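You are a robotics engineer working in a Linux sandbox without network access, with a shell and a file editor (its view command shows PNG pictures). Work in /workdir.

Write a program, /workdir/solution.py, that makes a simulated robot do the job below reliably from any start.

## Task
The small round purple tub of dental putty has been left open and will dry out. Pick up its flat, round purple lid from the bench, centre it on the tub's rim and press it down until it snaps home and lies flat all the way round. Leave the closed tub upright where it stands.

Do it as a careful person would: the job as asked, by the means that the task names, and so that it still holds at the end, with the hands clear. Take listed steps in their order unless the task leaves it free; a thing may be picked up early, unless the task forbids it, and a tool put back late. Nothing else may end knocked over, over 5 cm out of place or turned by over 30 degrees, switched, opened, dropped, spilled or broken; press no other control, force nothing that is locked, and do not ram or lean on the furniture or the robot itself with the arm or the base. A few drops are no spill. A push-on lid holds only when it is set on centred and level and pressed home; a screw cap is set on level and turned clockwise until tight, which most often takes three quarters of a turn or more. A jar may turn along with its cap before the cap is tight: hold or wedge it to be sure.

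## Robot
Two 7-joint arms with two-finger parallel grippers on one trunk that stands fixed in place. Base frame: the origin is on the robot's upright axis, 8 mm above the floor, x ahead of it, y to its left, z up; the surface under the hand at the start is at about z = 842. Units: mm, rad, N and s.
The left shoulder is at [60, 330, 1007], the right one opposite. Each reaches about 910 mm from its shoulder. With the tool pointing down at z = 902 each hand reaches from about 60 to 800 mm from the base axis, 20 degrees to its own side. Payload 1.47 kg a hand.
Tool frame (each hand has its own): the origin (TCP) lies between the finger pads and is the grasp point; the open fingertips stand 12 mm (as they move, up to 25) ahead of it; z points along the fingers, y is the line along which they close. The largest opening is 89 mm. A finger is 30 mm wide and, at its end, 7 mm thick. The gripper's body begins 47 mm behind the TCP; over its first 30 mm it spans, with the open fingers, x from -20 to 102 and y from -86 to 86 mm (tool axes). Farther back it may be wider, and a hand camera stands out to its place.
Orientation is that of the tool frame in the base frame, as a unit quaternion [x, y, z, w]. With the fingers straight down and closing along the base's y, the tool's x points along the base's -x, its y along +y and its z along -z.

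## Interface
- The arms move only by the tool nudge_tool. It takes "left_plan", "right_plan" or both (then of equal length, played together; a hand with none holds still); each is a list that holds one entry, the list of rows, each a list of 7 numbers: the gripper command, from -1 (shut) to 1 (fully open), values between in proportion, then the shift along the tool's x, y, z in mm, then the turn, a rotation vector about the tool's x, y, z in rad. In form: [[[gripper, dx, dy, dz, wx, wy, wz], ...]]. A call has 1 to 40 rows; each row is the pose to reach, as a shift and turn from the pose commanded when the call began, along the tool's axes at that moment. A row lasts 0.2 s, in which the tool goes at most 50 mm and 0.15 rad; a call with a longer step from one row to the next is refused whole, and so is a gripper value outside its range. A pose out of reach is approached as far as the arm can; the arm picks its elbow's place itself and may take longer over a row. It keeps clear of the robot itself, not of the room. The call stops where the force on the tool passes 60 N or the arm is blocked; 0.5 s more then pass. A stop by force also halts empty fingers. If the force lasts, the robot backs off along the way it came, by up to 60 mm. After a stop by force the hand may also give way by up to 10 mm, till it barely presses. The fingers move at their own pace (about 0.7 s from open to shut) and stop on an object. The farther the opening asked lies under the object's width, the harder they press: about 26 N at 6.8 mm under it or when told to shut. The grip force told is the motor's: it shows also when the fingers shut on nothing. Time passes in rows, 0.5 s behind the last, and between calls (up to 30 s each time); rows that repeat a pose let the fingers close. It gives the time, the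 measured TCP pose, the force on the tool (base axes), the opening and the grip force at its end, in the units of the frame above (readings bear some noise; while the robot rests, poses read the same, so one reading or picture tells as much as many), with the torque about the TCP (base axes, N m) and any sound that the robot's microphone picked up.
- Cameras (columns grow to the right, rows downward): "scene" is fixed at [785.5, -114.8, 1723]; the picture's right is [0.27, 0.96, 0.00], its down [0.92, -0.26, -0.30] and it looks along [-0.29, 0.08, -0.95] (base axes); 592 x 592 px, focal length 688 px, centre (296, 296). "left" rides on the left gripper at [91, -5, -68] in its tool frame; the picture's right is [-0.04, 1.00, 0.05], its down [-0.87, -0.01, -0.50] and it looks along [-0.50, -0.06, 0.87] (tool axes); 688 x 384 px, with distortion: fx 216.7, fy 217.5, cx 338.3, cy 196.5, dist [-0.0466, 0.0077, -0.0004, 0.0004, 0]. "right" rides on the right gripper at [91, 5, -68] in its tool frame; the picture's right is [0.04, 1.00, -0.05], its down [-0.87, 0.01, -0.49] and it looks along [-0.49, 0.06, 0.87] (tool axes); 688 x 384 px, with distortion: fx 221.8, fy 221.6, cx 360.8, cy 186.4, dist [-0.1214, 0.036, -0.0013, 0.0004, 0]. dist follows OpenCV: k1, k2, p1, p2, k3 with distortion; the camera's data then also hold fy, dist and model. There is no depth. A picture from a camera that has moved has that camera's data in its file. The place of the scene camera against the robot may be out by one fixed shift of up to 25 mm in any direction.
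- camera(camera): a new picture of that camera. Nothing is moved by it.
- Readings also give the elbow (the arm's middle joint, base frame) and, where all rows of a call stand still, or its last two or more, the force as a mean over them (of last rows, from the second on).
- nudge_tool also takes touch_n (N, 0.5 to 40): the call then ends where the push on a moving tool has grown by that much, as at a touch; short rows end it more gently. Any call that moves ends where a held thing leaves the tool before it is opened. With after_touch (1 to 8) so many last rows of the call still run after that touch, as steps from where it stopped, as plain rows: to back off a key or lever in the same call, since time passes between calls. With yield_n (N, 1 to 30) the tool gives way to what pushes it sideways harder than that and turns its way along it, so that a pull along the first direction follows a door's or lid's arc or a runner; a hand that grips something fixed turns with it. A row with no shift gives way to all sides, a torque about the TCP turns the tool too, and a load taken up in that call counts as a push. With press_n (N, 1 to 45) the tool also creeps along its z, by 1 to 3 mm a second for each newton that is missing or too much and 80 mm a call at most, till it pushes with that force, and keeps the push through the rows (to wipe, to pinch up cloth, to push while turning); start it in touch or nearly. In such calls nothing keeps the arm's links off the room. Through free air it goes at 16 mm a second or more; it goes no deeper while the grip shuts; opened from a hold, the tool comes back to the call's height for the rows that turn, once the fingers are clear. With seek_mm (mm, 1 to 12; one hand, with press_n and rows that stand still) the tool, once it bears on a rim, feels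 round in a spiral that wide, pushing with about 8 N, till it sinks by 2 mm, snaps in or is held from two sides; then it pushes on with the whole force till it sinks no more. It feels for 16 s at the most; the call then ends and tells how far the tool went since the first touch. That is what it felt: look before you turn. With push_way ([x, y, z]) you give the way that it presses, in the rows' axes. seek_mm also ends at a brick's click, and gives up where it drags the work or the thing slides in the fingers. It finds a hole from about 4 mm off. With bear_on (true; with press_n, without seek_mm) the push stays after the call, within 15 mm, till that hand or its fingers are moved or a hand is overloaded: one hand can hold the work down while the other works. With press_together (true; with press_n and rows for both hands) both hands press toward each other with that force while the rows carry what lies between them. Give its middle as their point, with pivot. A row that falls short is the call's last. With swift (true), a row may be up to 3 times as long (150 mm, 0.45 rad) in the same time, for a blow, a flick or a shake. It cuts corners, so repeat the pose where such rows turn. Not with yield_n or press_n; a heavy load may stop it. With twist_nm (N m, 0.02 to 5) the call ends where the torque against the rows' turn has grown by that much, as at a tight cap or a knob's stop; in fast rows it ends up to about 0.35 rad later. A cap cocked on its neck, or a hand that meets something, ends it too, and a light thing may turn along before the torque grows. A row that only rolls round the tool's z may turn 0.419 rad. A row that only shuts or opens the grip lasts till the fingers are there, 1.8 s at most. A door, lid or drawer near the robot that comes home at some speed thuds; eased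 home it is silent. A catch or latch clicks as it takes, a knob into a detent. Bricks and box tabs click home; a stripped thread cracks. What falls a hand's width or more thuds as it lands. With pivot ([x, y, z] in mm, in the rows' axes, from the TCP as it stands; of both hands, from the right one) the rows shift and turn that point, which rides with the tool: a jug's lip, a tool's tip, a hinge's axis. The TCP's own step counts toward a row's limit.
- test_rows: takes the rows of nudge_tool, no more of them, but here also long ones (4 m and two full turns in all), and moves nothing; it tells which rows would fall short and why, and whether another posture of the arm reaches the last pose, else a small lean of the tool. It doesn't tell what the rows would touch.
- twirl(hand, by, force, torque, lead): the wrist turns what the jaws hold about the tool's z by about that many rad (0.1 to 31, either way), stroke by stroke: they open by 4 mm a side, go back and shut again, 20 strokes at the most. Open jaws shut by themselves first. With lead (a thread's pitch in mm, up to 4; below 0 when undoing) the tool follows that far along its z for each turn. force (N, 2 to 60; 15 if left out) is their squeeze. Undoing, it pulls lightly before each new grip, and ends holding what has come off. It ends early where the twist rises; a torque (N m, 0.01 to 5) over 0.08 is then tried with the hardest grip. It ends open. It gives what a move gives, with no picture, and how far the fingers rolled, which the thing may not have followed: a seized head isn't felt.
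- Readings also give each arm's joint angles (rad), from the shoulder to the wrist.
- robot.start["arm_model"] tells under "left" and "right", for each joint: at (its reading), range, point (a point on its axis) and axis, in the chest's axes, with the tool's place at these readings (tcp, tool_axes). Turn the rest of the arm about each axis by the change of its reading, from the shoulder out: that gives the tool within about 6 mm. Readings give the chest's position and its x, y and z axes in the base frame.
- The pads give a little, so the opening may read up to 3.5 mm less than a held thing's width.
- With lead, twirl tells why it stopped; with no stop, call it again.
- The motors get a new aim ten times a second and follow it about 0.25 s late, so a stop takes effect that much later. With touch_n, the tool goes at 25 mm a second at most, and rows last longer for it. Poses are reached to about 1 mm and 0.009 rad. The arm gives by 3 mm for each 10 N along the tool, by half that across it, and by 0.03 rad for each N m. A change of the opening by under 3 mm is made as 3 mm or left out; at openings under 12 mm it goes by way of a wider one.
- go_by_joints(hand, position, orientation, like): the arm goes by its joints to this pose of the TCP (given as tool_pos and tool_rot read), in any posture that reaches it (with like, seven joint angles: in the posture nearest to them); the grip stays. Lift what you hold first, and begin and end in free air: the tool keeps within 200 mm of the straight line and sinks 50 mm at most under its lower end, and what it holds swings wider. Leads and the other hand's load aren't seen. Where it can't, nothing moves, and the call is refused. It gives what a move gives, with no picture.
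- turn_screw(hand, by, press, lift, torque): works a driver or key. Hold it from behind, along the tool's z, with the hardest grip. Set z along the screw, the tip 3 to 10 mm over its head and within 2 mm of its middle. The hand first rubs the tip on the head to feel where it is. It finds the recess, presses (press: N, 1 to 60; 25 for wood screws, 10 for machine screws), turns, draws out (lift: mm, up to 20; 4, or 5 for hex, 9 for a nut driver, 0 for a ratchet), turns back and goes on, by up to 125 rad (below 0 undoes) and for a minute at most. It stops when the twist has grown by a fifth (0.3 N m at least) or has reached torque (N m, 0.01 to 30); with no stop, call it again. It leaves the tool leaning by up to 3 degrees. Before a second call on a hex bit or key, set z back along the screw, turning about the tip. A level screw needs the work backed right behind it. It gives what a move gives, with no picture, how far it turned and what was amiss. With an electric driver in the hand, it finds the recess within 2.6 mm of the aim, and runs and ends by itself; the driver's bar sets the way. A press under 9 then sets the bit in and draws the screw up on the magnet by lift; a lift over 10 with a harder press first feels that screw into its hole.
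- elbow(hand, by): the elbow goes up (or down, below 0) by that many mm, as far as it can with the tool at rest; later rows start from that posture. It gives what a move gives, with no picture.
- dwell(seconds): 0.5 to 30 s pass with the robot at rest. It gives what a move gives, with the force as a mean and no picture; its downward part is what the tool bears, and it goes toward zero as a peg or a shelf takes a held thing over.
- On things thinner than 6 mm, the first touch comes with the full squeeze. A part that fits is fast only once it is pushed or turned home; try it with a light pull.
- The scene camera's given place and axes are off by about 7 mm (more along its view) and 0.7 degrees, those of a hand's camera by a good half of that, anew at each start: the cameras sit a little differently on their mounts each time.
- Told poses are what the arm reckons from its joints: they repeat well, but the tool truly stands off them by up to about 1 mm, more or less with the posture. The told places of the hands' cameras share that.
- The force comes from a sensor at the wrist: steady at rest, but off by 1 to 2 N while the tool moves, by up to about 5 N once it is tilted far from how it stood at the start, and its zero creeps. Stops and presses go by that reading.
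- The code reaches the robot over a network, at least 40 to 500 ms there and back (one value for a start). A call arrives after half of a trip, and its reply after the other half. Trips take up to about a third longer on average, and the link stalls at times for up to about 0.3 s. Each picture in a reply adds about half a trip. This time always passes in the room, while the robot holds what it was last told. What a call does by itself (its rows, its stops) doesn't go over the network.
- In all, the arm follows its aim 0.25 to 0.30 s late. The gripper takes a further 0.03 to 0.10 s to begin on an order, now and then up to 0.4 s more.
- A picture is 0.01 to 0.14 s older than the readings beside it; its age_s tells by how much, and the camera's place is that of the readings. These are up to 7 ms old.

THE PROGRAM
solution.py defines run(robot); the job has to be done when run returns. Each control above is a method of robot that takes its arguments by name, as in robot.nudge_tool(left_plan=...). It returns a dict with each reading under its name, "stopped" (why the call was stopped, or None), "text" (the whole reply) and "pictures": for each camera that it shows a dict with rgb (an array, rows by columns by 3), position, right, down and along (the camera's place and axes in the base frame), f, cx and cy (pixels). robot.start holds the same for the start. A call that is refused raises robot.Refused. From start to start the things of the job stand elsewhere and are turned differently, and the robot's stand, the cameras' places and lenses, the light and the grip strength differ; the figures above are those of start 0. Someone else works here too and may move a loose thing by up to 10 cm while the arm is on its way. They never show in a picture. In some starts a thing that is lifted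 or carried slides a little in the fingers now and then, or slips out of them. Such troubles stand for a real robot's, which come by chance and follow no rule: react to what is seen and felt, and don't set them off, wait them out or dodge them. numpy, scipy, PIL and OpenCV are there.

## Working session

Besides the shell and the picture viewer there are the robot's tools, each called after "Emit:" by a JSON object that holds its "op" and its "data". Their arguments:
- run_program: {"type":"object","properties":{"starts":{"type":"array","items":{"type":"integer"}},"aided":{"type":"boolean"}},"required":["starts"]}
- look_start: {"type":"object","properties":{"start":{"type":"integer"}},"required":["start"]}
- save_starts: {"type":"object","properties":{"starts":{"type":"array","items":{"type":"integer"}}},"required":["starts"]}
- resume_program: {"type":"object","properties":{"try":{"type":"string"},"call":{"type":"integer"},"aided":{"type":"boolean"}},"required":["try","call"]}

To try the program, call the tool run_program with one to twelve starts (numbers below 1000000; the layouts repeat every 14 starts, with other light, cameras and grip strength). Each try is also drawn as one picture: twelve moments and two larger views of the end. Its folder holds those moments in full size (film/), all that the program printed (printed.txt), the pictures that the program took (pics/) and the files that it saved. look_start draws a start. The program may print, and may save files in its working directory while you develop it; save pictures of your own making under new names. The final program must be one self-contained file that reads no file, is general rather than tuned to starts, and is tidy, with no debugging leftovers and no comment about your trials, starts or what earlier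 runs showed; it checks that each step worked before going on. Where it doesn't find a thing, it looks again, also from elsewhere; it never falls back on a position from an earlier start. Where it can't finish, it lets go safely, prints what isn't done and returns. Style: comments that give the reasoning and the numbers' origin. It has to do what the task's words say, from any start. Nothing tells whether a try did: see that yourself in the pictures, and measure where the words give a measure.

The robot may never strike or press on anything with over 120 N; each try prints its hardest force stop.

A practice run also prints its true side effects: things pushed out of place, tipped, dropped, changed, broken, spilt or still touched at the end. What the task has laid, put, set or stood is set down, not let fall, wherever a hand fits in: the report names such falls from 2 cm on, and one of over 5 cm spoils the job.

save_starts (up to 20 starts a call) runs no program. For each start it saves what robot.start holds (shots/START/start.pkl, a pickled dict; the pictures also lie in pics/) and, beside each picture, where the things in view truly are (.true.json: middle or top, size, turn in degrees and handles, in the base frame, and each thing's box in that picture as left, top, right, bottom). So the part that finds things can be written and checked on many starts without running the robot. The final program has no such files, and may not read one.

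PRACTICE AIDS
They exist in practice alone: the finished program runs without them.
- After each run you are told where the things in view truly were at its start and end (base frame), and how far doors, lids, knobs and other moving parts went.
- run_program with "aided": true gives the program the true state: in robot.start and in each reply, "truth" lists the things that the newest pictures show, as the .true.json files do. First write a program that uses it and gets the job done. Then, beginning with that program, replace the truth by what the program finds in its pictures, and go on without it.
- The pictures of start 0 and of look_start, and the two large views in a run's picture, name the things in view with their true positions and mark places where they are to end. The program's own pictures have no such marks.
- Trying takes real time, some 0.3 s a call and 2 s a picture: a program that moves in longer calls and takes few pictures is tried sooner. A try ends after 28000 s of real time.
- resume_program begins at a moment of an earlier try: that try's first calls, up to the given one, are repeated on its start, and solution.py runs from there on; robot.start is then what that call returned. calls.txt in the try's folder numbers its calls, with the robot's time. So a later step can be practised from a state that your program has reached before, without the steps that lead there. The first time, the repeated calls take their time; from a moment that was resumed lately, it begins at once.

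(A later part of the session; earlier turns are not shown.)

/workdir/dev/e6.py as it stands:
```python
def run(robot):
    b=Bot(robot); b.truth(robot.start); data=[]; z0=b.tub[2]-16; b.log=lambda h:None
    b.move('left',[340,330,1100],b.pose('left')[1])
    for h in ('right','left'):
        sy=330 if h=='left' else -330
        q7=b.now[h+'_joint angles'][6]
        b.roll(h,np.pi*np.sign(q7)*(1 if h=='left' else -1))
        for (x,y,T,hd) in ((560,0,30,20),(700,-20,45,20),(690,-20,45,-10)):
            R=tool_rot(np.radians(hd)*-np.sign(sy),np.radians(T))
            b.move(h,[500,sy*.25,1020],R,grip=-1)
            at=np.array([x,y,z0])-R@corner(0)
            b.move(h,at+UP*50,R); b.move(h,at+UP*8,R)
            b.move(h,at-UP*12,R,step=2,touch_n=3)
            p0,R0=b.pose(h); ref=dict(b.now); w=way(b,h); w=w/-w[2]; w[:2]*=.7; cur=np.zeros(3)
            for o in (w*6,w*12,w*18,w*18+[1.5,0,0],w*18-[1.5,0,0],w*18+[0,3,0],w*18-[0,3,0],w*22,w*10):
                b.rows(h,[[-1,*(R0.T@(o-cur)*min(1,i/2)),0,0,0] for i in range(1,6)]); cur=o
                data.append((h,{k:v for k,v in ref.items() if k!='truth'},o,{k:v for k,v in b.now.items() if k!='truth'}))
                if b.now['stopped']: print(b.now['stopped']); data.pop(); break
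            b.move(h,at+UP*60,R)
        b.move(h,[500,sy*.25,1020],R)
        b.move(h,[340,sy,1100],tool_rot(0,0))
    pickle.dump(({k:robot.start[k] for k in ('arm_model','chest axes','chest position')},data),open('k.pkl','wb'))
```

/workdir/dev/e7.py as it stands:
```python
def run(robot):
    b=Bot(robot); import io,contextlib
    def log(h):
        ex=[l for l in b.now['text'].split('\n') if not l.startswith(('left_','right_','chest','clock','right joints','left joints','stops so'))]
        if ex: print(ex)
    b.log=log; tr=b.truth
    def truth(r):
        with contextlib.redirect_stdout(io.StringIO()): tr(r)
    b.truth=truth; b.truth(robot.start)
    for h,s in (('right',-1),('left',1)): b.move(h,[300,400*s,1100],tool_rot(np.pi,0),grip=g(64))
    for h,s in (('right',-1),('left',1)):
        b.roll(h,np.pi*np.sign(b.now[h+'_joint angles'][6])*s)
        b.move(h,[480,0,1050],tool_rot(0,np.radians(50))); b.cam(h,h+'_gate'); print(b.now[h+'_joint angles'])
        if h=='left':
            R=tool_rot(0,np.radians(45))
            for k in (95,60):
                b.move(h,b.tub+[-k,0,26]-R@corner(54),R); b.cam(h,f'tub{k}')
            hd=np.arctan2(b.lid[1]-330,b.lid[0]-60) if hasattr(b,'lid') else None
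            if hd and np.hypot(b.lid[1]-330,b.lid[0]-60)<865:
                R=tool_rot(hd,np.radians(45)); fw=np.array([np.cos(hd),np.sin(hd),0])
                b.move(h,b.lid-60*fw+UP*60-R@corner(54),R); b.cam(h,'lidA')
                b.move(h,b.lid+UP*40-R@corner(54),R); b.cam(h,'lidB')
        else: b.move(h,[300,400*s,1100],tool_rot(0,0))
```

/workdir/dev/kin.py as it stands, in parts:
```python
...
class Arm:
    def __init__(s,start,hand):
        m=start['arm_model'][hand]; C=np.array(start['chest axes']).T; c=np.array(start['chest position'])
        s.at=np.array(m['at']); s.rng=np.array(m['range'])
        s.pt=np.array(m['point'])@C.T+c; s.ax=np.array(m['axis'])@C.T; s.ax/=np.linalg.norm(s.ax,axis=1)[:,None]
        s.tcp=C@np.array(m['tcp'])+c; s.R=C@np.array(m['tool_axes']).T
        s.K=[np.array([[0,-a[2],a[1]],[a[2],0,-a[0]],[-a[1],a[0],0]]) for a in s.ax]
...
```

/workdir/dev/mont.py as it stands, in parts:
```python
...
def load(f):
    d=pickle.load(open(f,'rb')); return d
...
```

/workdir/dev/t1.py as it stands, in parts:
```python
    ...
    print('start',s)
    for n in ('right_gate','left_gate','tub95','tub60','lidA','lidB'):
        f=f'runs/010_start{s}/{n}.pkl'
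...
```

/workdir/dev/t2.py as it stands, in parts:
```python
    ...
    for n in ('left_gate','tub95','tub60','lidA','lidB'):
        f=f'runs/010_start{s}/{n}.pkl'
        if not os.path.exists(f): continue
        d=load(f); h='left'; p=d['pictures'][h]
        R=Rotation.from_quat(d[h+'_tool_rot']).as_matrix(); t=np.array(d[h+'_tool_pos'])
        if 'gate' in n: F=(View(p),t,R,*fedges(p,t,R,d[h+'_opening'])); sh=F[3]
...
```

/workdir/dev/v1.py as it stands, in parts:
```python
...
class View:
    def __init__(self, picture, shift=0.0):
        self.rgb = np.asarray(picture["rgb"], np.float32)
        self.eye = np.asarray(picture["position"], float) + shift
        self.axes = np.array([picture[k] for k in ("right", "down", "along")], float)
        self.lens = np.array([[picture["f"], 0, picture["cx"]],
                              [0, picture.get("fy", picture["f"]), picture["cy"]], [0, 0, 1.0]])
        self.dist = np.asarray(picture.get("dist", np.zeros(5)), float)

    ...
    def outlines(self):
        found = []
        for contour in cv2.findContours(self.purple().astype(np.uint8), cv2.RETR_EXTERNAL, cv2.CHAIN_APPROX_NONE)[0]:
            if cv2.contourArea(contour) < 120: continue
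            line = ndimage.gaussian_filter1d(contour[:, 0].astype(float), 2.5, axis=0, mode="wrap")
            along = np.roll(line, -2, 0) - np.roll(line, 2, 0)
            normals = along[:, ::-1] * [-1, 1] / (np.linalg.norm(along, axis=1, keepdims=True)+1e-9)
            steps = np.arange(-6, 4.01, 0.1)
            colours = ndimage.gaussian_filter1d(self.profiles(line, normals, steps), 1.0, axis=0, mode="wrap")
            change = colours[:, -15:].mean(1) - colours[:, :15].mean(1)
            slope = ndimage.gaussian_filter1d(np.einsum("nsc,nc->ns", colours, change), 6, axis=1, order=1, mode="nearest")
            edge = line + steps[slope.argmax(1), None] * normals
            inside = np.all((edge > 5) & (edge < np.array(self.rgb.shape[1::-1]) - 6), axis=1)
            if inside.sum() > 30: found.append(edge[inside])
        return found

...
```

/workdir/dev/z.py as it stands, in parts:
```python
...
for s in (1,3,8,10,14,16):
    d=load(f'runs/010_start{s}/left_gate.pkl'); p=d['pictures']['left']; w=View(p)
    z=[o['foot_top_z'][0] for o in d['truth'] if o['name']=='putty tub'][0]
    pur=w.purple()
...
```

View /workdir/dev/m0.png

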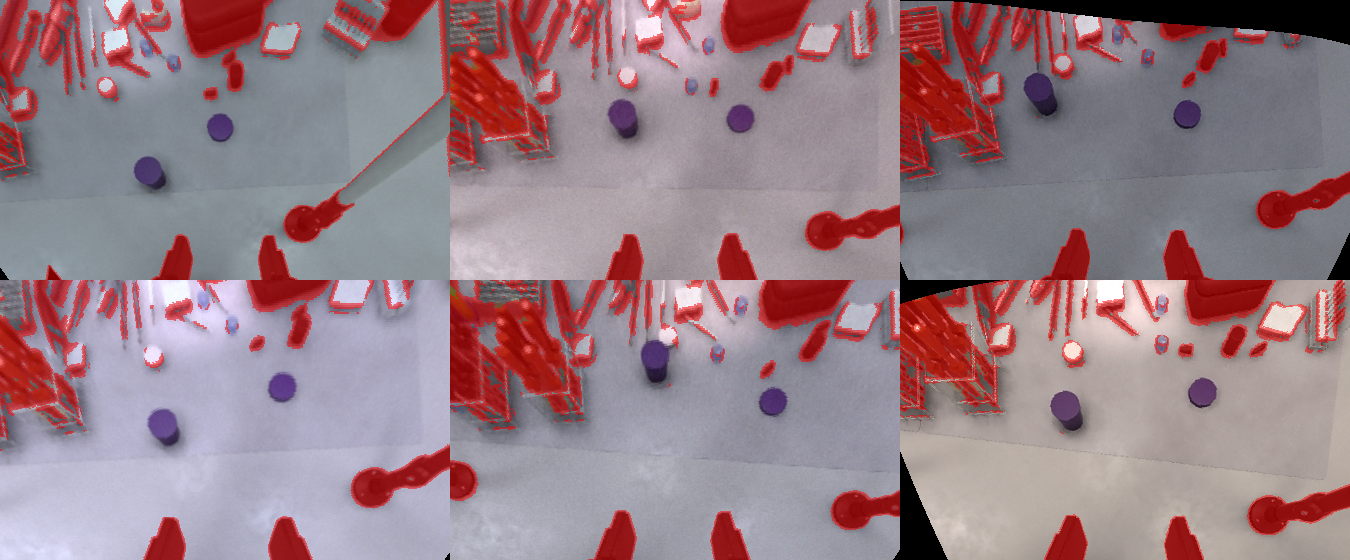

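```bash
cd /workdir && cat > dev/main.py <<'E'
"""Close the purple putty tub: pick up its lid, centre it on the rim and press it home.

Lid and tub lie beyond the reach of a hand that points straight down, so the hand leans forward
with its camera on top. The camera then looks almost straight down on the fingertips, and the
lowest corners of the two pads pinch the lid. Lid and tub are measured with that one camera in one
attitude, so its errors cancel when the one is set on the other.

Units: mm, rad, N. Places are in the base frame; a thing's place is the middle of its underside.
"""
from typing import NamedTuple

import cv2
import numpy as np
from scipy import ndimage
from scipy.optimize import least_squares
from scipy.spatial import cKDTree
from scipy.spatial.transform import Rotation

UP = np.array([0.0, 0.0, 1.0])

# Nominal shapes, as (height, radius) of the lower and the upper edge of the outline; the lid is
# 54 x 6 with rounded edges, the tub 52 x 32 and tapered. Their true scale is found by parallax.
LID = np.array([[0.5, 27.0], [4.5, 27.0]])
TUB = np.array([[0.0, 21.5], [32.0, 26.0]])
LID_THICKNESS = 6.0
BENCH_Z = 842.0       # from the robot's description; only a first guess, good to 2 cm

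OPEN = 66.0           # leaves 6 mm on either side of the lid
PINCH = 44.0          # 6.8 mm or more under the lid's width gives the full grip
CLEARANCE = 8.0       # the lid travels this far over the rim, so a slip is a fall of under 5 cm
TOUCH = 3.0           # just over the 1 to 2 N that the force sensor is off in motion
CENTRED = 1.0         # poses are reached to about 1 mm, so less cannot be asked
SEATED = 2.0          # the lid finds its seat from up to about 2.5 mm off
ATTEMPTS = 8

# From here, midway between the arms and short of everything on the bench, a hand camera sees the
# whole work area, and its own fingers against the bare front strip of the bench.
LOOKOUT = np.array([480.0, 20.0, 1035.0])
LOOKOUT_TILT = np.radians(58)

# Arm geometry, from robot.start["arm_model"].
FLANGE = 247.0        # from the TCP back to the axis of joint 6
WRIST_OFFSET = 76.0   # from the tool's axis sideways to that joint
MAX_STRETCH = 638.0   # from the shoulder to that joint; the straight arm measures 649
# N m/rad: each joint's share of the arm's give under load. Only the ratios need to be right.
STIFFNESS = np.array([1400.0, 660.0, 720.0, 990.0, 500.0, 390.0, 390.0])


class Setback(Exception):
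    """A step did not work; the job can go on after a fresh look."""


class DeadEnd(Exception):
    """The job cannot be finished."""


class Sighting(NamedTuple):
    place: np.ndarray
    eye: np.ndarray
    support: float    # share of the way round on which the outline agrees with the shape
    wall: float       # share of those points that lie on the wall rather than on the top edge


def unit(vectors):
    return vectors / (np.linalg.norm(vectors, axis=-1, keepdims=True) + 1e-9)


def ahead(heading):
    return np.array([np.cos(heading), np.sin(heading), 0.0])


def at_height(point, z):
    return np.array([point[0], point[1], z])


def apart(a, b):
    """Distance as seen from above."""
    return float(np.hypot(a[0] - b[0], a[1] - b[1]))


def tool_axes(heading, tilt):
    """Fingers leaning by tilt from straight down toward heading, with the camera on top."""
    z = np.sin(tilt) * ahead(heading) - np.cos(tilt) * UP
    x = np.cos(tilt) * ahead(heading) + np.sin(tilt) * UP
    return np.column_stack([x, np.cross(z, x), z])


def finger_corner(opening):
    """The point between the pads' lowest corners, in tool axes.

    The 30 mm wide fingers swing on 55 mm links: their tips stand 12 mm ahead of the TCP when wide
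    open and up to 25 mm when nearly shut.
    """
    return np.array([-15.0, 0.0, np.sqrt(55.0 ** 2 - (opening / 2 - 9.0) ** 2) - 30.0])


GRIP_POINT = finger_corner(2 * LID[1, 1])
PRESS_POINT = finger_corner(0.0)


def by_parallax(first, second):
    """The place and the true scale of a thing seen twice, or None if it has moved in between.

    One picture cannot tell a larger thing from a nearer one; the camera's known step can.
    """
    step = second.eye - first.eye
    seen_step = (first.place - first.eye) - (second.place - second.eye)
    scale = np.clip(step @ seen_step / (seen_step @ seen_step + 1e-9), 0.92, 1.08)
    if np.linalg.norm(step - scale * seen_step) > 4.0:
        return None
    return second.eye + scale * (second.place - second.eye), scale


class View:
    """One picture from a hand camera, and what can be measured in it."""

    def __init__(self, picture, shift):
        self.rgb = np.asarray(picture["rgb"], np.float32)
        self.eye = np.asarray(picture["position"], float) + shift
        self.axes = np.array([picture[name] for name in ("right", "down", "along")], float)
        self.focal = picture["f"]
        # The told centre counts from the picture's corner, array indices from a pixel's middle.
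        self.lens = np.array([[self.focal, 0.0, picture["cx"] - 0.5],
                              [0.0, picture.get("fy", self.focal), picture["cy"] - 0.5],
                              [0.0, 0.0, 1.0]])
        self.distortion = np.asarray(picture.get("dist", np.zeros(5)), float)
        # Log ratios of red and of blue to green ignore brightness. The grey bench fills most of
        # the picture's brighter part, so taking off the median there removes the colour cast.
        self.log = np.log(cv2.GaussianBlur(self.rgb, (0, 0), 1.0) + 8.0)
        ratios = self.log[..., ::2] - self.log[..., 1:2]
        bright = self.log[..., 1] >= np.percentile(self.log[..., 1], 40)
        self.red, self.blue = np.moveaxis(ratios - np.median(ratios[bright], axis=0), 2, 0)

    def pixels(self, points):
        local = (np.reshape(points, (-1, 3)) - self.eye) @ self.axes.T
        zero = np.zeros(3)
        return cv2.projectPoints(local, zero, zero, self.lens, self.distortion)[0][:, 0]

    def rays(self, pixels):
        flat = cv2.undistortPointsIter(np.asarray(pixels, float).reshape(-1, 1, 2), self.lens,
                                       self.distortion, None, None,
                                       (cv2.TERM_CRITERIA_COUNT, 30, 0))[:, 0]
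        return np.column_stack([flat, np.ones(len(flat))]) @ self.axes

    def on_plane(self, rays, z):
        return self.eye[:2] + rays[:, :2] * (z - self.eye[2]) / rays[:, 2:]

    def colours_across(self, pixels, normals, steps):
        at = pixels[:, None] + steps[:, None] * normals[:, None]
        return np.stack([ndimage.map_coordinates(channel, [at[..., 1], at[..., 0]], order=1,
                                                 mode="nearest")
                         for channel in np.moveaxis(self.rgb, 2, 0)], axis=-1)

    def purple(self, level):
        """Where blue exceeds green by level, and red by a good part of that (not blue, not pink)."""
        mask = (self.blue > level) & (self.red > 0.3 * self.blue) & (self.red < self.blue)
        return ndimage.binary_opening(ndimage.binary_fill_holes(mask), iterations=2)

    def outlines(self, level):
        """For each purple patch, the rays through its edge, found to a fraction of a pixel."""
        steps = np.arange(-6.0, 4.0, 0.1)
        size = np.array(self.rgb.shape[1::-1])
        for contour in cv2.findContours(self.purple(level).astype(np.uint8), cv2.RETR_EXTERNAL,
                                        cv2.CHAIN_APPROX_NONE)[0]:
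            if cv2.contourArea(contour) < 100:    # the lid covers 250 px and more from the lookout
                continue
            line = ndimage.gaussian_filter1d(contour[:, 0].astype(float), 2.5, axis=0, mode="wrap")
            outward = unit(np.roll(line, -2, 0) - np.roll(line, 2, 0))[:, ::-1] * [-1, 1]
            # The edge lies where the colour passes fastest from the inner to the outer one.
            colours = self.colours_across(line, outward, steps)
            change = colours[:, -15:].mean(1) - colours[:, :15].mean(1)
            slope = ndimage.gaussian_filter(np.einsum("nsc,nc->ns", colours, change), (1, 6),
                                            order=(0, 1), mode=("wrap", "nearest"))
            edge = line + steps[slope.argmax(1), None] * outward
            rays = self.rays(edge)
            usable = np.all((edge > 6) & (edge < size - 7), axis=1) & (rays[:, 2] < -0.2)
            if usable.sum() >= 30:
                yield rays[usable]

    def gaps(self, rays, shape, place):
        """By how many pixels each ray passes outside the shape's outline, and its top edge."""
        heights, radii = np.linspace(shape[0], shape[1], 17).T
        depths = (place[2] + heights - self.eye[2]) / rays[:, 2:]
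        offsets = self.eye[:2] + depths[..., None] * rays[:, None, :2] - place[:2]
        gaps = (np.linalg.norm(offsets, axis=2) - radii) / depths * self.focal
        return gaps.min(1), gaps[:, -1]

    def misfit(self, rays, shape, place):
        """Where the wall lies in shadow the top edge is the sharper one, so either may be seen."""
        outline, top = self.gaps(rays, shape, place)
        return np.where(abs(outline) < abs(top), outline, top)

    def guesses(self, rays, shape, z):
        """Places at which the shape's top edge would run through a stretch of the outline.

        Stretches of a third of the way round still work where lid and tub overlap in the picture.
        """
        height, radius = shape[1]
        points = self.on_plane(rays, z + height)
        spacing = np.median(np.linalg.norm(np.diff(points, axis=0), axis=1))
        count = int(np.clip(2 * np.pi * radius / 3 / spacing, 12, len(points)))
        for first in range(0, len(points), count // 4):
            arc = np.roll(points, -first, 0)[:count]
            centre = np.linalg.lstsq(np.column_stack([2 * arc, np.ones(count)]),
                                     (arc ** 2).sum(1), rcond=None)[0][:2]
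            farther = radius / np.linalg.norm(arc - centre, axis=1).mean()
            if 0.85 < farther < 1.15:
                yield self.eye + farther * (at_height(centre, z + height) - self.eye) - height * UP

    def fit(self, rays, shape, place):
        for noise in (1.0, 0.3):    # px; the second pass all but ignores what is not this thing
            place = least_squares(lambda p: self.misfit(rays, shape, p), place, loss="cauchy",
                                  f_scale=noise).x
        rays = rays[abs(self.misfit(rays, shape, place)) < 0.8]
        around = self.on_plane(rays, place[2] + shape[1, 0]) - place[:2]
        sectors = np.unique(np.arctan2(around[:, 1], around[:, 0]) // (2 * np.pi / 24))
        on_wall = self.gaps(rays, shape, place)[1] > 1.5
        return Sighting(place, self.eye, len(sectors) / 24, on_wall.sum() / max(len(rays), 1))

    def find(self, shape, z, slack=12.0, wall=0.0):
        """The best sighting of a level, purple shape whose underside is within slack of z, or None.

        Taken for each other, lid and tub would seem over 20 mm too high or too low; the usual
        slack is about half of that.
        """
        found = []
        for level in (0.14, 0.28, 0.08):    # usual light, lilac surroundings, washed out by glare
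            for rays in self.outlines(level):
                guesses = sorted(self.guesses(rays, shape, z),
                                 key=lambda p: -np.sum(abs(self.misfit(rays, shape, p)) < 1.0))
                for guess in [p for p in guesses if abs(p[2] - z) < slack + 5.0][:3]:
                    seen = self.fit(rays, shape, guess)
                    if abs(seen.place[2] - z) < slack and seen.support >= 0.5 and seen.wall >= wall:
                        found.append(seen)
            if any(seen.support > 0.9 for seen in found):
                break
        return max(found, key=lambda seen: seen.support, default=None)


class Clutter:
    """Everything but bare bench, lid and tub, as points on the bench's plane.

    A tall thing is thereby drawn out away from the camera, which errs on the safe side.
    """

    def __init__(self, view, bench_z, hand_outline):
        light = view.log.mean(2)
        # Things have sharp edges or are half as bright as the bench; glare and shadows are soft.
        mask = (ndimage.morphological_gradient(light, 3) > 0.17) | (light < np.median(light) - 0.7)
        blind = ndimage.binary_opening(view.rgb.mean(2) < 8, iterations=3)    # outside the lens
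        mask &= ~ndimage.binary_dilation(view.purple(0.2) | blind, iterations=10)
        mask = cv2.fillPoly(mask.astype(np.uint8), [view.pixels(hand_outline).astype(np.int32)], 0)
        nowhere = np.full((1, 2), 1e4)
        every, large = [nowhere], [nowhere]
        for contour in cv2.findContours(mask, cv2.RETR_LIST, cv2.CHAIN_APPROX_NONE)[0]:
            rays = view.rays(contour)
            points = view.on_plane(rays[rays[:, 2] < -0.2], bench_z)
            points = points[points[:, 0] > view.eye[0]]    # farther back it is the robot itself
            if len(points) >= 12:
                every.append(points)
                if np.ptp(points, axis=0).max() > 70:    # what is smaller passes under the hand
                    large.append(points)
        self.every, self.large = cKDTree(np.vstack(every)), cKDTree(np.vstack(large))

    def room(self, points, large_only=False):
        tree = self.large if large_only else self.every
        return tree.query(np.reshape(points, (-1, 3))[:, :2])[0].min()


class Hand:
    """One arm with its gripper and camera."""

    def __init__(self, robot, side):
        self.robot, self.side = robot, side
        self.sign = 1 if side == "left" else -1
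        self.reply = robot.start
        self.asked_opening = OPEN
        self.heading, self.tilt = np.pi, 0.0
        self.camera_shift = None
        self.heard_snap = False
        self.shoulder = self.kinematics(self.reading("joint angles"))[2][1]

    def reading(self, name):
        return np.array(self.reply[f"{self.side}_{name}"], float)

    @property
    def axes(self):
        return Rotation.from_quat(self.reading("tool_rot")).as_matrix()

    def place(self, point=GRIP_POINT):
        return self.reading("tool_pos") + np.asarray(point) @ self.axes.T

    @property
    def holds_lid(self):
        """Empty fingers reach the opening asked; the lid keeps them about 10 mm from it."""
        return self.asked_opening == PINCH and PINCH + 3 < self.reading("opening") < OPEN - 6

    def kinematics(self, angles):
        """The TCP, the tool's axes, and a point on and the axis of each joint."""
        model = self.robot.start["arm_model"][self.side]
        turn = np.array(self.robot.start["chest axes"], float).T
        shift = np.array(self.robot.start["chest position"], float)
        points, axes = [], []
        for point, axis, angle in zip(np.array(model["point"]), unit(np.array(model["axis"])),
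                                      angles - np.array(model["at"])):
            points.append(shift + turn @ point)
            axes.append(turn @ axis)
            turn = turn @ Rotation.from_rotvec(axis * angle).as_matrix()
            shift = points[-1] - turn @ point
        return (shift + turn @ model["tcp"], turn @ np.array(model["tool_axes"]).T,
                np.array(points), np.array(axes))

    def play(self, rows, **stops):
        grip = self.asked_opening / 44.5 - 1.0
        plan = [[[grip, *map(float, row)] for row in rows]]
        self.reply = self.robot.nudge_tool(**{f"{self.side}_plan": plan}, **stops)
        self.heard_snap |= "snap" in str(self.reply.get("heard"))

    def set_fingers(self, opening):
        self.asked_opening = opening
        self.play(np.zeros((4, 6)))

    def move(self, target, heading=None, tilt=None, point=GRIP_POINT):
        """Take that point of the tool to target through free air, easing in and out."""
        self.heading = self.heading if heading is None else heading
        self.tilt = self.tilt if tilt is None else tilt
        axes = tool_axes(self.heading, self.tilt)
        shift = self.axes.T @ (target - axes @ point - self.reading("tool_pos"))
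        turn = Rotation.from_matrix(self.axes.T @ axes).as_rotvec()
        # Easing makes the longest row 1.6 times the mean, which stays under 50 mm and 0.15 rad.
        pace = 12.0 if self.holds_lid else 25.0
        count = int(min(40, 2 + max(np.linalg.norm(shift) / pace, np.linalg.norm(turn) / 0.08)))
        shares = (1 - np.cos(np.linspace(0, np.pi, count + 1)[1:])) / 2
        self.play(np.outer(shares, [*shift, *turn]))
        if self.asked_opening == PINCH and not self.holds_lid:
            raise Setback("the lid has slipped out of the fingers")
        if self.reply["stopped"] or np.linalg.norm(self.place(point) - target) > 8.0:
            raise Setback(f"the {self.side} hand fell short: {self.reply['stopped'] or 'no reach'}")

    def lower(self, target, point=GRIP_POINT):
        """Line up over target, then sink toward it at 7 mm/s. Tells whether something was met."""
        start = self.place(point)
        count = int(np.clip((start[2] - target[2]) / 1.4, 2, 40))
        path = np.linspace(at_height(target, start[2]), target, count) - start
        self.play(np.column_stack([path @ self.axes, np.zeros((count, 3))]), touch_n=TOUCH)
        return self.reply["stopped"] is not None

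    def park(self):
        """Wait beside the trunk, out of the other arm's way, with the camera facing ahead."""
        spot = np.array([300.0, 400.0 * self.sign, 1100.0])
        facing_back = self.heading == np.pi
        self.move(spot, np.pi if facing_back else 0.0, 0.0, point=np.zeros(3))
        if facing_back:
            # Half a turn, the way that takes the last joint toward the middle of its range.
            roll = np.pi * self.sign * np.sign(self.reading("joint angles")[6])
            self.play(np.outer(np.linspace(0, 1, 10)[1:], [0, 0, 0, 0, 0, roll]))
            self.heading = 0.0

    def look(self):
        shift = np.zeros(3) if self.camera_shift is None else self.axes @ self.camera_shift
        return View(self.robot.camera(camera=self.side)["pictures"][self.side], shift)

    def calibrate(self):
        """Find by how much the camera sits off its told place, from where it sees the fingers."""
        view = self.look()
        opening = self.reading("opening")
        inner, tip = opening / 2 + 0.5, finger_corner(opening)[2] - 0.4
        # The edges of a 30 x 7 mm fingertip that stand out against the bench, short of its corners.
        edges = np.array([[(-15, inner, tip - 25), (-15, inner, tip - 3)],
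                          [(-12, inner, tip), (12, inner, tip)],
                          [(15, inner + 3, tip), (15, inner + 6, tip)],
                          [(15, inner + 7, tip - 2), (15, inner + 7, tip - 10)]])
        edges = np.concatenate([edges, edges[:, ::-1] * [1, -1, 1]])
        points = np.concatenate([np.linspace(a, b, 10) for a, b in edges])
        along = np.repeat(unit(edges[:, 1] - edges[:, 0]), 10, axis=0)

        def misfit(shift, seen, outward):
            return ((view.pixels(self.place(points - shift)) - seen) * outward).sum(1)

        shift = np.zeros(3)
        for search in (22, 12, 6, 3):    # px; at the fingers a mm is about 2 px
            expected = view.pixels(self.place(points - shift))
            outward = unit(view.pixels(self.place(points + along - shift)) - expected)
            outward = outward[:, ::-1] * [1, -1]
            steps = np.arange(-search, search, 0.1)
            light = view.colours_across(expected, outward, steps).mean(2)
            slope = ndimage.gaussian_filter1d(light, 7, axis=1, order=1, mode="nearest")
            seen = expected + steps[slope.argmax(1), None] * outward
            fit = least_squares(misfit, shift, args=(seen, outward), loss="soft_l1", f_scale=0.3)
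            shift = fit.x
        if np.mean(abs(fit.fun) < 1.0) < 0.75:
            raise Setback("the fingers do not stand out in the hand camera's picture")
        self.camera_shift = shift

    def outline(self):
        """A polygon that covers the open fingers and their links, as the camera sees them."""
        half = np.array([(18, OPEN / 2 + 12, 24), (18, 72, -25), (18, 110, -60), (-40, 110, -60)])
        return self.place(np.vstack([half, half[::-1] * [1, -1, 1]]))

    def give(self, force):
        """The row that makes the shut fingertips bear straight down with about that force.

        The stretched arm gives by about 1 mm/N, and not along the load: aimed straight down, it
        would shove the tub across the bench. So each joint is aimed ahead by what it will yield.
        """
        angles = self.reading("joint angles")
        tcp, axes, points, joint_axes = self.kinematics(angles)
        levers = np.cross(joint_axes, tcp + axes @ PRESS_POINT - points) / 1000.0
        aim, aim_axes, _, _ = self.kinematics(angles + levers @ (-force * UP) / STIFFNESS)
        turn = Rotation.from_matrix(axes.T @ aim_axes).as_rotvec()
        return np.array([*(axes.T @ (aim - tcp)), *turn])

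    def push(self, force):
        """From a touch, press down until the wrist feels that force, and ease off again."""
        felt = min(force - TOUCH, 36.0)    # touch_n ends at 40 N; the rest is put on beforehand
        self.play([self.give(force - TOUCH - felt) * share for share in (0.5, 1.0)])
        down = [self.give(f) for f in np.linspace(0, 1.5 * felt, 25)[1:]]
        # The way back is part of the same call, so the full force lasts for a moment only.
        back = [down[-1] + self.give(f) - self.give(felt) for f in felt * np.linspace(1, 0, 5)]
        self.play(down + back, touch_n=felt, after_touch=len(back))


class Job:
    """The steps of the task, and what is known of the bench."""

    def __init__(self, robot):
        self.hands = [Hand(robot, "left"), Hand(robot, "right")]
        self.hand = self.hands[0]
        self.lid_shape, self.tub_shape = LID, TUB
        self.lid = self.tub = self.clutter = None
        self.bench_z = BENCH_Z

    @property
    def rim_z(self):
        return self.bench_z + self.tub_shape[1, 0]

    @property
    def carry_z(self):
        return self.rim_z + CLEARANCE

    @property
    def lid_is_on_tub(self):
        return self.lid[2] > (self.bench_z + self.rim_z) / 2

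    def find_lid(self, view):
        """The lid lying on the bench or on the tub. The bare rim would seem 9 mm too low for it."""
        return view.find(self.lid_shape, self.bench_z) or view.find(self.lid_shape, self.rim_z + 2, 6.0)

    def survey(self):
        """Find tub, lid and obstacles from the lookout, and from other places if need be."""
        hand = self.hand
        hand.move(LOOKOUT, 0.0, LOOKOUT_TILT)
        if hand.camera_shift is None:
            hand.calibrate()
        overview, hand_outline = hand.look(), hand.outline()
        view, tub, lid = overview, None, None
        elsewhere = [([-30, 0, 0], 0.5), ([-30, 0, 0], -0.5), ([130, 40, -60], 0.0),
                     ([250, 60, -70], 0.0), ([250, -80, -70], -0.5)]
        while True:
            # Until the bench's height is known, only its wall tells the tub from the lid.
            tub = tub or view.find(self.tub_shape, self.bench_z, 35.0, wall=0.15)
            if tub:
                self.tub, self.bench_z = tub.place, tub.place[2]
                lid = view.find(self.lid_shape, self.bench_z) or overview.find(self.lid_shape, self.bench_z)
            if lid:
                break
            if not elsewhere:
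                raise DeadEnd(f"the {'lid' if tub else 'tub'} is nowhere to be seen")
            step, heading = elsewhere.pop(0)
            hand.move(LOOKOUT + step, heading)
            view = hand.look()
        self.lid = lid.place
        self.clutter = Clutter(overview, self.bench_z, hand_outline)

    def best_heading(self, hand, target, tilt):
        """(cost, heading) for working at target; the cost is infinite if it is out of reach.

        The line from the lookout was seen to be free, so that heading is preferred. One unit of
        cost is 30 degrees off it, 30 mm nearer to a straight arm or 15 mm too little room.
        """
        seen_free = np.arctan2(target[1] - LOOKOUT[1], target[0] - LOOKOUT[0] + 60)
        options = [(np.inf, seen_free)]
        for swing in np.radians(np.arange(-70, 71, 5)):
            heading = seen_free + swing
            axes = tool_axes(heading, tilt)
            flange = target - axes @ (GRIP_POINT + [0, 0, FLANGE])
            inward = axes[:, :2] @ axes[:, :2].T @ (hand.shoulder - flange)
            wrist = flange + WRIST_OFFSET * unit(inward)
            stretch = np.linalg.norm(wrist - hand.shoulder)
            if stretch > MAX_STRETCH or abs(heading) > np.radians(75):
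                continue
            # The gripper is 86 mm wide to a side; the forearm gets more, for posts that lean.
            body = np.linspace(target - 50 * ahead(heading), flange, 5)
            forearm = np.linspace(wrist, (wrist + hand.shoulder) / 2, 8)
            lacking = [95 - self.clutter.room(body, large_only=True),
                       115 - self.clutter.room(forearm, large_only=True)]
            if target[2] < self.rim_z - 10:    # down among the small things, and beside the tub
                fingers = [target + along * ahead(heading) + side * (OPEN / 2 + 4) * axes[:, 1]
                           for along in (-35, -15, 0, 15) for side in (-1, 1)]
                lacking += [3 * (12 - self.clutter.room(fingers)),
                            6 * (TUB[1, 1] + 12 - min(apart(p, self.tub) for p in fingers))]
            options.append(((swing / np.radians(30)) ** 2 + (max(0, stretch - 590) / 30) ** 2
                            + np.sum((np.maximum(lacking, 0) / 15) ** 2), heading))
        return min(options)

    def plan(self, hands):
        """The hand, tilt and heading with which to pick up the lid.

        The lid stays level only if the tilt is kept up to the tub. More tilt reaches farther but
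        brings the gripper's body nearer to the bench. A hand that reaches the lid alone comes
        last: it can only fetch the lid for the other one.
        """
        options = []
        for hand in hands:
            for degrees, dislike in ((40, 0.3), (45, 0.0), (50, 0.7), (55, 4.0)):
                tilt = np.radians(degrees)
                at_lid, heading = self.best_heading(hand, self.lid, tilt)
                at_tub, _ = self.best_heading(hand, at_height(self.tub, self.rim_z), tilt)
                options.append((dislike + at_lid + min(at_tub, 30.0), hand, tilt, heading))
        cost, hand, tilt, heading = min(options, key=lambda option: option[0])
        if cost == np.inf:
            raise DeadEnd("the lid is out of reach")
        return hand, tilt, heading

    def choose_hand(self):
        hand, tilt, heading = self.plan([self.hand] if self.lid_is_on_tub else self.hands)
        if hand is not self.hand:
            self.hand.move(LOOKOUT, 0.0, LOOKOUT_TILT)
            self.hand.park()
            self.hand = hand
            self.survey()
            _, tilt, heading = self.plan([hand])
        return tilt, heading

    def approach_lid(self, tilt, heading):
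        """Come in over the lid in two stages, and measure it from both."""
        sightings = []
        for back, above in ((50.0, 95.0), (0.0, 42.0)):    # both clear a tub that stands beside it
            self.hand.move(self.lid - back * ahead(heading) + above * UP, heading, tilt)
            seen = self.hand.look().find(self.lid_shape, self.lid[2])
            if not seen or apart(seen.place, self.lid) > 20:
                raise Setback("the lid is no longer where it was")
            sightings.append(seen)
            self.lid = seen.place
        measured = by_parallax(*sightings)
        if not measured:
            raise Setback("the lid has moved")
        self.lid, scale = measured
        self.lid_shape = self.lid_shape * scale

    def pick_up(self):
        """Pinch the lid across its middle, with the pads' corners level with its underside."""
        hand, on_tub = self.hand, self.lid_is_on_tub
        for _ in range(3):
            hand.move(self.lid + 14 * UP)
            touched = hand.lower(self.lid if on_tub else self.lid - 10 * UP)
            seen = hand.look().find(self.lid_shape, self.lid[2])
            if not seen or apart(seen.place, self.lid) > 20:
                raise Setback("the lid is no longer where it was")
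            self.lid = seen.place
            too_high = hand.place()[2] - self.lid[2]
            # A corner covers 6 mm of the lid's edge less what it is off along the heading.
            if (touched or on_tub) and abs(too_high) < 4.5 and apart(hand.place(), self.lid) < 1.8:
                break
        else:
            raise Setback("the fingers do not get down beside the lid")
        if not on_tub:
            # Touch tells the bench's height better than sight: make the camera agree with it.
            sight = seen.eye - hand.place()
            hand.camera_shift = hand.camera_shift + hand.axes.T @ sight * too_high / sight[2]
            self.bench_z = hand.place()[2]
        hand.set_fingers(PINCH)
        if not hand.holds_lid:
            raise Setback("the fingers missed the lid")
        hand.move(at_height(hand.place(), self.carry_z))

    def held_lid(self):
        """Where the lid in the fingers is now; it may have slid."""
        seen = self.hand.look().find(self.lid_shape, self.hand.place()[2], 8.0)
        if not seen or not self.hand.holds_lid or apart(seen.place, self.hand.place()) > 12:
            raise Setback("the lid does not sit level in the fingers")
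        return seen.place

    def sight_tub(self, short, heading):
        """Look at the tub over the held lid, from that far short of it."""
        self.hand.move(at_height(self.tub, self.carry_z) - short * ahead(heading), heading)
        seen = self.hand.look().find(self.tub_shape, self.bench_z, 9.0)
        return seen if seen and apart(seen.place, self.hand.place()) > 12 else None

    def approach_tub(self):
        """Carry the lid up to the tub, and measure the tub just before the lid would hide it."""
        for _ in range(4):
            cost, heading = self.best_heading(self.hand, at_height(self.tub, self.rim_z),
                                              self.hand.tilt)
            if cost == np.inf:
                raise Setback("the tub is out of reach with this grip")
            # Between them these three stops show all places within 10 cm of the expected one.
            first = (self.sight_tub(105, heading) or self.sight_tub(170, heading)
                     or self.sight_tub(20, heading))
            if not first:
                raise Setback("the tub is no longer where it was")
            moved = apart(first.place, self.tub) > 20
            self.tub = first.place
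            second = None if moved else self.sight_tub(60, heading)
            measured = second and by_parallax(first, second)
            if measured:
                self.tub, scale = measured
                self.tub_shape = self.tub_shape * scale
                return
        raise Setback("the tub could not be measured")

    def set_on(self):
        """Set the lid down centred on the rim, and let go of it."""
        hand = self.hand
        hand.move(at_height(self.tub, self.carry_z))
        for tries_left in (3, 2, 1, 0):
            if not hand.lower(at_height(hand.place() + self.tub - self.held_lid(), self.rim_z - 9)):
                raise Setback("the lid did not meet the rim")
            if apart(self.held_lid(), self.tub) < CENTRED or not tries_left:
                break
            hand.move(at_height(hand.place(), self.carry_z))
        hand.set_fingers(OPEN)
        hand.move(at_height(hand.place(), self.rim_z + 22))
        seen = hand.look().find(self.lid_shape, self.rim_z + 2, 6.0)
        if not seen or apart(seen.place, self.tub) > SEATED:
            raise Setback("the lid does not lie centred on the rim")
        self.lid = seen.place

    def press_home(self):
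        """Press on the lid's middle with the shut fingertips until it is heard to snap."""
        hand = self.hand
        hand.set_fingers(0.0)
        for force in (44.0, 52.0):    # push fits take up to about 42 N; the arm stops at 60
            top = self.lid + LID_THICKNESS * UP
            hand.move(top + 8 * UP, point=PRESS_POINT)
            if not hand.lower(top - 10 * UP, PRESS_POINT):
                raise Setback("the fingertips did not meet the lid")
            hand.push(force)
            hand.move(top + 25 * UP - 45 * ahead(hand.heading), point=PRESS_POINT)
            seen = hand.look().find(self.lid_shape, self.rim_z + 2, 6.0)
            if not seen:
                raise Setback("the lid does not lie flat on the tub")
            self.lid = seen.place
            if hand.heard_snap:
                return
        raise Setback("the lid did not snap")

    def put_aside(self):
        """Lay the held lid on a free spot that both hands reach."""
        spots = [np.array([x, y, self.carry_z]) for x in (660, 700, 620) for y in (0, -50, 50)]
        spot = max(spots, key=lambda p: min(self.clutter.room(p), apart(p, self.tub) - 30, 110))
        self.hand.move(at_height(self.hand.place(), self.carry_z))
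        self.hand.move(spot, self.best_heading(self.hand, spot, self.hand.tilt)[1])
        self.hand.lower(at_height(spot, self.bench_z - 10))

    def let_go(self):
        """End up with open, empty fingers above lid and tub, without dropping anything."""
        hand = self.hand
        if hand.holds_lid:
            try:
                self.put_aside()
            except Setback:
                if hand.holds_lid:
                    hand.lower(at_height(hand.place(), self.bench_z - 10))
        if hand.asked_opening == PINCH:
            hand.set_fingers(OPEN)
        hand.move(at_height(hand.place(), max(hand.place()[2], self.rim_z + 45)))
        hand.set_fingers(OPEN)

    def start_over(self):
        """After a setback: free the hand and look for the lid, first right under it."""
        self.let_go()
        seen = self.clutter and self.find_lid(self.hand.look())
        if seen:
            self.lid = seen.place
        else:
            self.survey()

    def close_tub(self):
        for hand in reversed(self.hands):
            hand.park()
        for attempt in range(ATTEMPTS):
            try:
                if attempt:
                    self.start_over()
                else:
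                    self.survey()
                self.approach_lid(*self.choose_hand())
                self.pick_up()
                self.approach_tub()
                self.set_on()
                self.press_home()
                return
            except Setback as setback:
                print(f"Setback: {setback}.")
        raise DeadEnd(f"it did not work in {ATTEMPTS} attempts")

    def withdraw(self):
        self.let_go()
        self.hand.move(LOOKOUT, 0.0, LOOKOUT_TILT)


def run(robot):
    job = Job(robot)
    try:
        job.close_tub()
        print("The lid has snapped home and lies flat on the tub.")
    except (DeadEnd, Setback, robot.Refused) as reason:
        print(f"Not done: the lid is not pressed home on the tub, because {reason}.")
    try:
        job.withdraw()
    except (Setback, robot.Refused) as reason:
        print(f"Not done: the hand is not drawn back, because {reason}.")
E
cat > dev/t4.py <<'E'
import sys,os,time; sys.path.insert(0,'dev')
from main import *; from mont import *
np.set_printoptions(precision=1,suppress=True,linewidth=200)
class R:
    def camera(s,camera): return s.d
for s in (1,3,8,10,14,16):
    r=R(); r.start=load(f'shots/{s}/start.pkl'); job=Job(r); line=f'{s}: '
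    for n in ('right_gate','left_gate','tub95','tub60','lidA','lidB'):
        f=f'runs/010_start{s}/{n}.pkl'
        if not os.path.exists(f): continue
        d=r.d=load(f); h=job.hands['right' in n]; h.reply=d; t=time.time()
        if 'gate' in n: h.calibrate()
        v=h.look(); T={o['name']:np.r_[o['centre'][:2],o['foot_top_z'][0]] for o in d['truth'] if 'putty' in o['name']}
        line+='\n  '+n
        if 'lid' not in n:
            a=v.find(TUB,842,35,.15) if 'gate' in n else v.find(TUB,T['putty tub'][2],9)
            line+=f" tub {a.place-T['putty tub']} {a.support:.2f} {a.wall:.2f}" if a else ' NO TUB'
            if 'gate' in n: job.tub=a.place; job.bench_z=a.place[2]
        if 'tub' not in n:
            a=v.find(LID,job.bench_z); line+=f" lid {a.place-T.get('putty tub lid',0)} {a.support:.2f}" if a else ' NO LID'
        if n in('tub60','lidB'):
            m=by_parallax(prev,a); line+=f" par {m[0]-T['putty tub' if 'tub' in n else 'putty tub lid']} {m[1]:.3f}"
        if n=='left_gate':
            job.lid=a.place; job.clutter=Clutter(v,job.bench_z,h.outline()); hh,tl,hd=job.plan(job.hands)
            line+=f" {hh.side} {np.degrees([tl,hd,job.best_heading(hh,job.tub+32*UP,tl)[1]])}"
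        prev=a; line+=f' {time.time()-t:.1f}s'
    print(line)
print(job.hands[0].shoulder)
E
python dev/t4.py
```

```text
1: 
  right_gate tub [ 1.2 -0.1 -0.6] 1.00 0.36 lid [ 2.1 -1.  -1.5] 1.00 0.2s
  left_gate tub [ 0.7  2.3 -2.2] 1.00 0.37 lid [ 2.   1.7 -2.3] 1.00 left [45.  -1.4 29.2] 0.3s
  tub95 tub [ 0.3  1.4 -0.3] 1.00 0.00 0.1s
  tub60 tub [ 0.3  1.4 -0.5] 1.00 0.00 par [ 0.3  1.4 -0.4] 1.000 0.1s
  lidA lid [ 0.9  1.6 -0.2] 1.00 0.0s
  lidB lid [ 0.3  1.1 -1.1] 1.00 par [ 0.3  1.1 -1.2] 1.001 0.0s
3: 
  right_gate tub [-1.1  0.5 -2.2] 1.00 0.40 lid [ 0.8  0.  -1. ] 1.00 0.1s
  left_gate tub [ 4.2  3.4 -4. ] 1.00 0.40 lid [ 3.2  1.4 -2.2] 1.00 right [ 45.  -23.   13.9] 0.2s
  tub95 tub [ 1.4  1.5 -1.2] 1.00 0.03 0.1s
  tub60 tub [ 1.1  1.1 -1.6] 1.00 0.00 par [0.6 1.1 0.2] 0.990 0.2s
  lidA lid [ 2.   0.4 -1.1] 1.00 0.0s
  lidB lid [ 2.   0.5 -1.7] 1.00 par [ 2.   0.5 -1.9] 1.001 0.0s
8: 
  right_gate tub [ 5.5  0.8 -2.5] 1.00 0.44 lid [ 2.7 -1.7 -3.1] 1.00 0.1s
  left_gate tub [ 0.8  1.2 -2.5] 1.00 0.47 lid [-0.5  0.7 -1.6] 1.00 left [ 45.  -27.6  20.4] 0.2s
  tub95 tub [ 0.9  1.1 -1.3] 1.00 0.08 0.1s
  tub60 tub [ 0.9  1.1 -1.3] 1.00 0.00 par [ 1.   1.1 -1.4] 1.001 0.0s
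  lidA lid [ 0.4  0.8 -1.4] 1.00 0.1s
  lidB lid [ 0.6  1.1 -0.9] 1.00 par [ 0.6  1.1 -0.5] 0.997 0.0s
10: 
  right_gate tub [ 1.7 -3.1 -0.1] 1.00 0.40 lid [ 0.8 -3.2  3.6] 1.00 0.2s
  left_gate tub [ 2.   1.5 -6.4] 1.00 0.39 lid [ 3.9 -1.8 -6.2] 1.00 right [ 45.  -20.2  18.3] 0.2s
  tub95 tub [ 0.6 -0.  -1. ] 0.96 0.13 0.1s
  tub60 tub [ 0.4 -0.5 -0.8] 1.00 0.00 par [ 0.2 -0.5 -0. ] 0.995 0.1s
  lidA lid [ 1.   0.4 -0.5] 1.00 0.0s
  lidB lid [ 0.1 -0.1 -0.4] 1.00 par [ 0.3 -0.1  1.1] 0.991 0.0s
14: 
  right_gate tub [ 2.9 -1.9 -1.9] 0.96 0.46 lid [ 755.2 -197.9  841.1] 1.00 0.2s
  left_gate tub [ 3.8 -0.7 -4.2] 1.00 0.45 lid [ 1.6 -2.4 -2.2] 1.00 right [ 45.  -32.9  17.2] 0.3s
  tub95 tub [-0.1 -0.8 -2.5] 1.00 0.08 0.1s
  tub60 tub [ 0.5 -0.7 -2.9] 1.00 0.00 par [ 1.4 -0.6 -6.2] 1.018 0.1s
16: 
  right_gate tub [ 4.4 -0.1 -3.8] 1.00 0.42 lid [ 2.8 -2.5 -1. ] 1.00 0.1s
  left_gate tub [ 1.  -1.4 -0.1] 1.00 0.41 lid [-1.6 -1.1  2.3] 1.00 right [ 45.  -30.9  16.1] 0.2s
  tub95 tub [ 0.5 -0.4  0.5] 1.00 0.14 0.1s
  tub60 tub [ 0.6 -0.4 -0.1] 1.00 0.00 par [ 0.8 -0.4 -0.7] 1.004 0.1s
  lidA lid [-0.8 -1.2 -0.8] 1.00 0.0s
  lidB lid [-0.1 -0.3 -0.9] 1.00 par [-0.2 -0.3 -1.1] 1.001 0.0s
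[  60.2  330.1 1007. ]
```

```bash
cd /workdir && python - <<'E'
s=open('dev/main.py').read()
s=s.replace("""        return None
    return second.eye + scale""","""        return None
    scale -= np.clip(scale - 1.0, -0.01, 0.01)    # so short a step is itself only good to 1 %
    return second.eye + scale""")
s=s.replace("""                options.append((dislike + at_lid + min(at_tub, 30.0), hand, tilt, heading))""","""                change = 0.0 if hand is self.hand else 3.0
                options.append((dislike + change + at_lid + min(at_tub, 30.0), hand, tilt, heading))""")
open('dev/main.py','w').write(s)
E
cat > dev/dbg.py <<'E'


np.set_printoptions(precision=1,suppress=True,linewidth=250)
def _log(*a):
    with open('log.txt','a') as f: print(*a,file=f)
_play=Hand.play
def play(s,rows,**k):
    import sys
    _play(s,rows,**k); n=s.reply
    ex=[l for l in n['text'].split('\n') if not l.startswith(('left_','right_','chest','clock','right joints','left joints','stops so'))]
    _log(f"{n['clock']:6.1f}",s.side[0],sys._getframe(2).f_code.co_name,sys._getframe(1).f_code.co_name,s.place(PRESS_POINT if s.asked_opening==0 else GRIP_POINT),np.degrees([s.heading,s.tilt]),'F',s.reading('wrist_force'),'op',s.reading('opening'),'q',n[s.side+'_joint angles'],str(ex)[:230] if ex else '')
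Hand.play=play
_find=View.find
def find(s,shape,z,*a,**k):
    r=_find(s,shape,z,*a,**k)
    _log('      find','lid' if shape[1,0]<10 else 'tub',round(z,1),r and (r.place,round(r.support,2),round(float(r.wall),2)),'r',round(shape[1,1],2))
    return r
View.find=find
_look=Hand.look; _n=[0]
def look(s):
    import pickle
    v=_look(s); _n[0]+=1; _log('      look',_n[0])
    pickle.dump(dict(pic=dict(rgb=v.rgb.astype(np.uint8),position=v.eye,right=v.axes[0],down=v.axes[1],along=v.axes[2],f=v.focal,fy=v.lens[1,1],cx=v.lens[0,2]+.5,cy=v.lens[1,2]+.5,dist=v.distortion),side=s.side,reply={k:x for k,x in s.reply.items() if k!='pictures'},shift=s.camera_shift),open(f'v{_n[0]:02d}.pkl','wb'))
    return v
Hand.look=look
E
cat dev/main.py dev/dbg.py > solution.py
```

```text
(no output)
```

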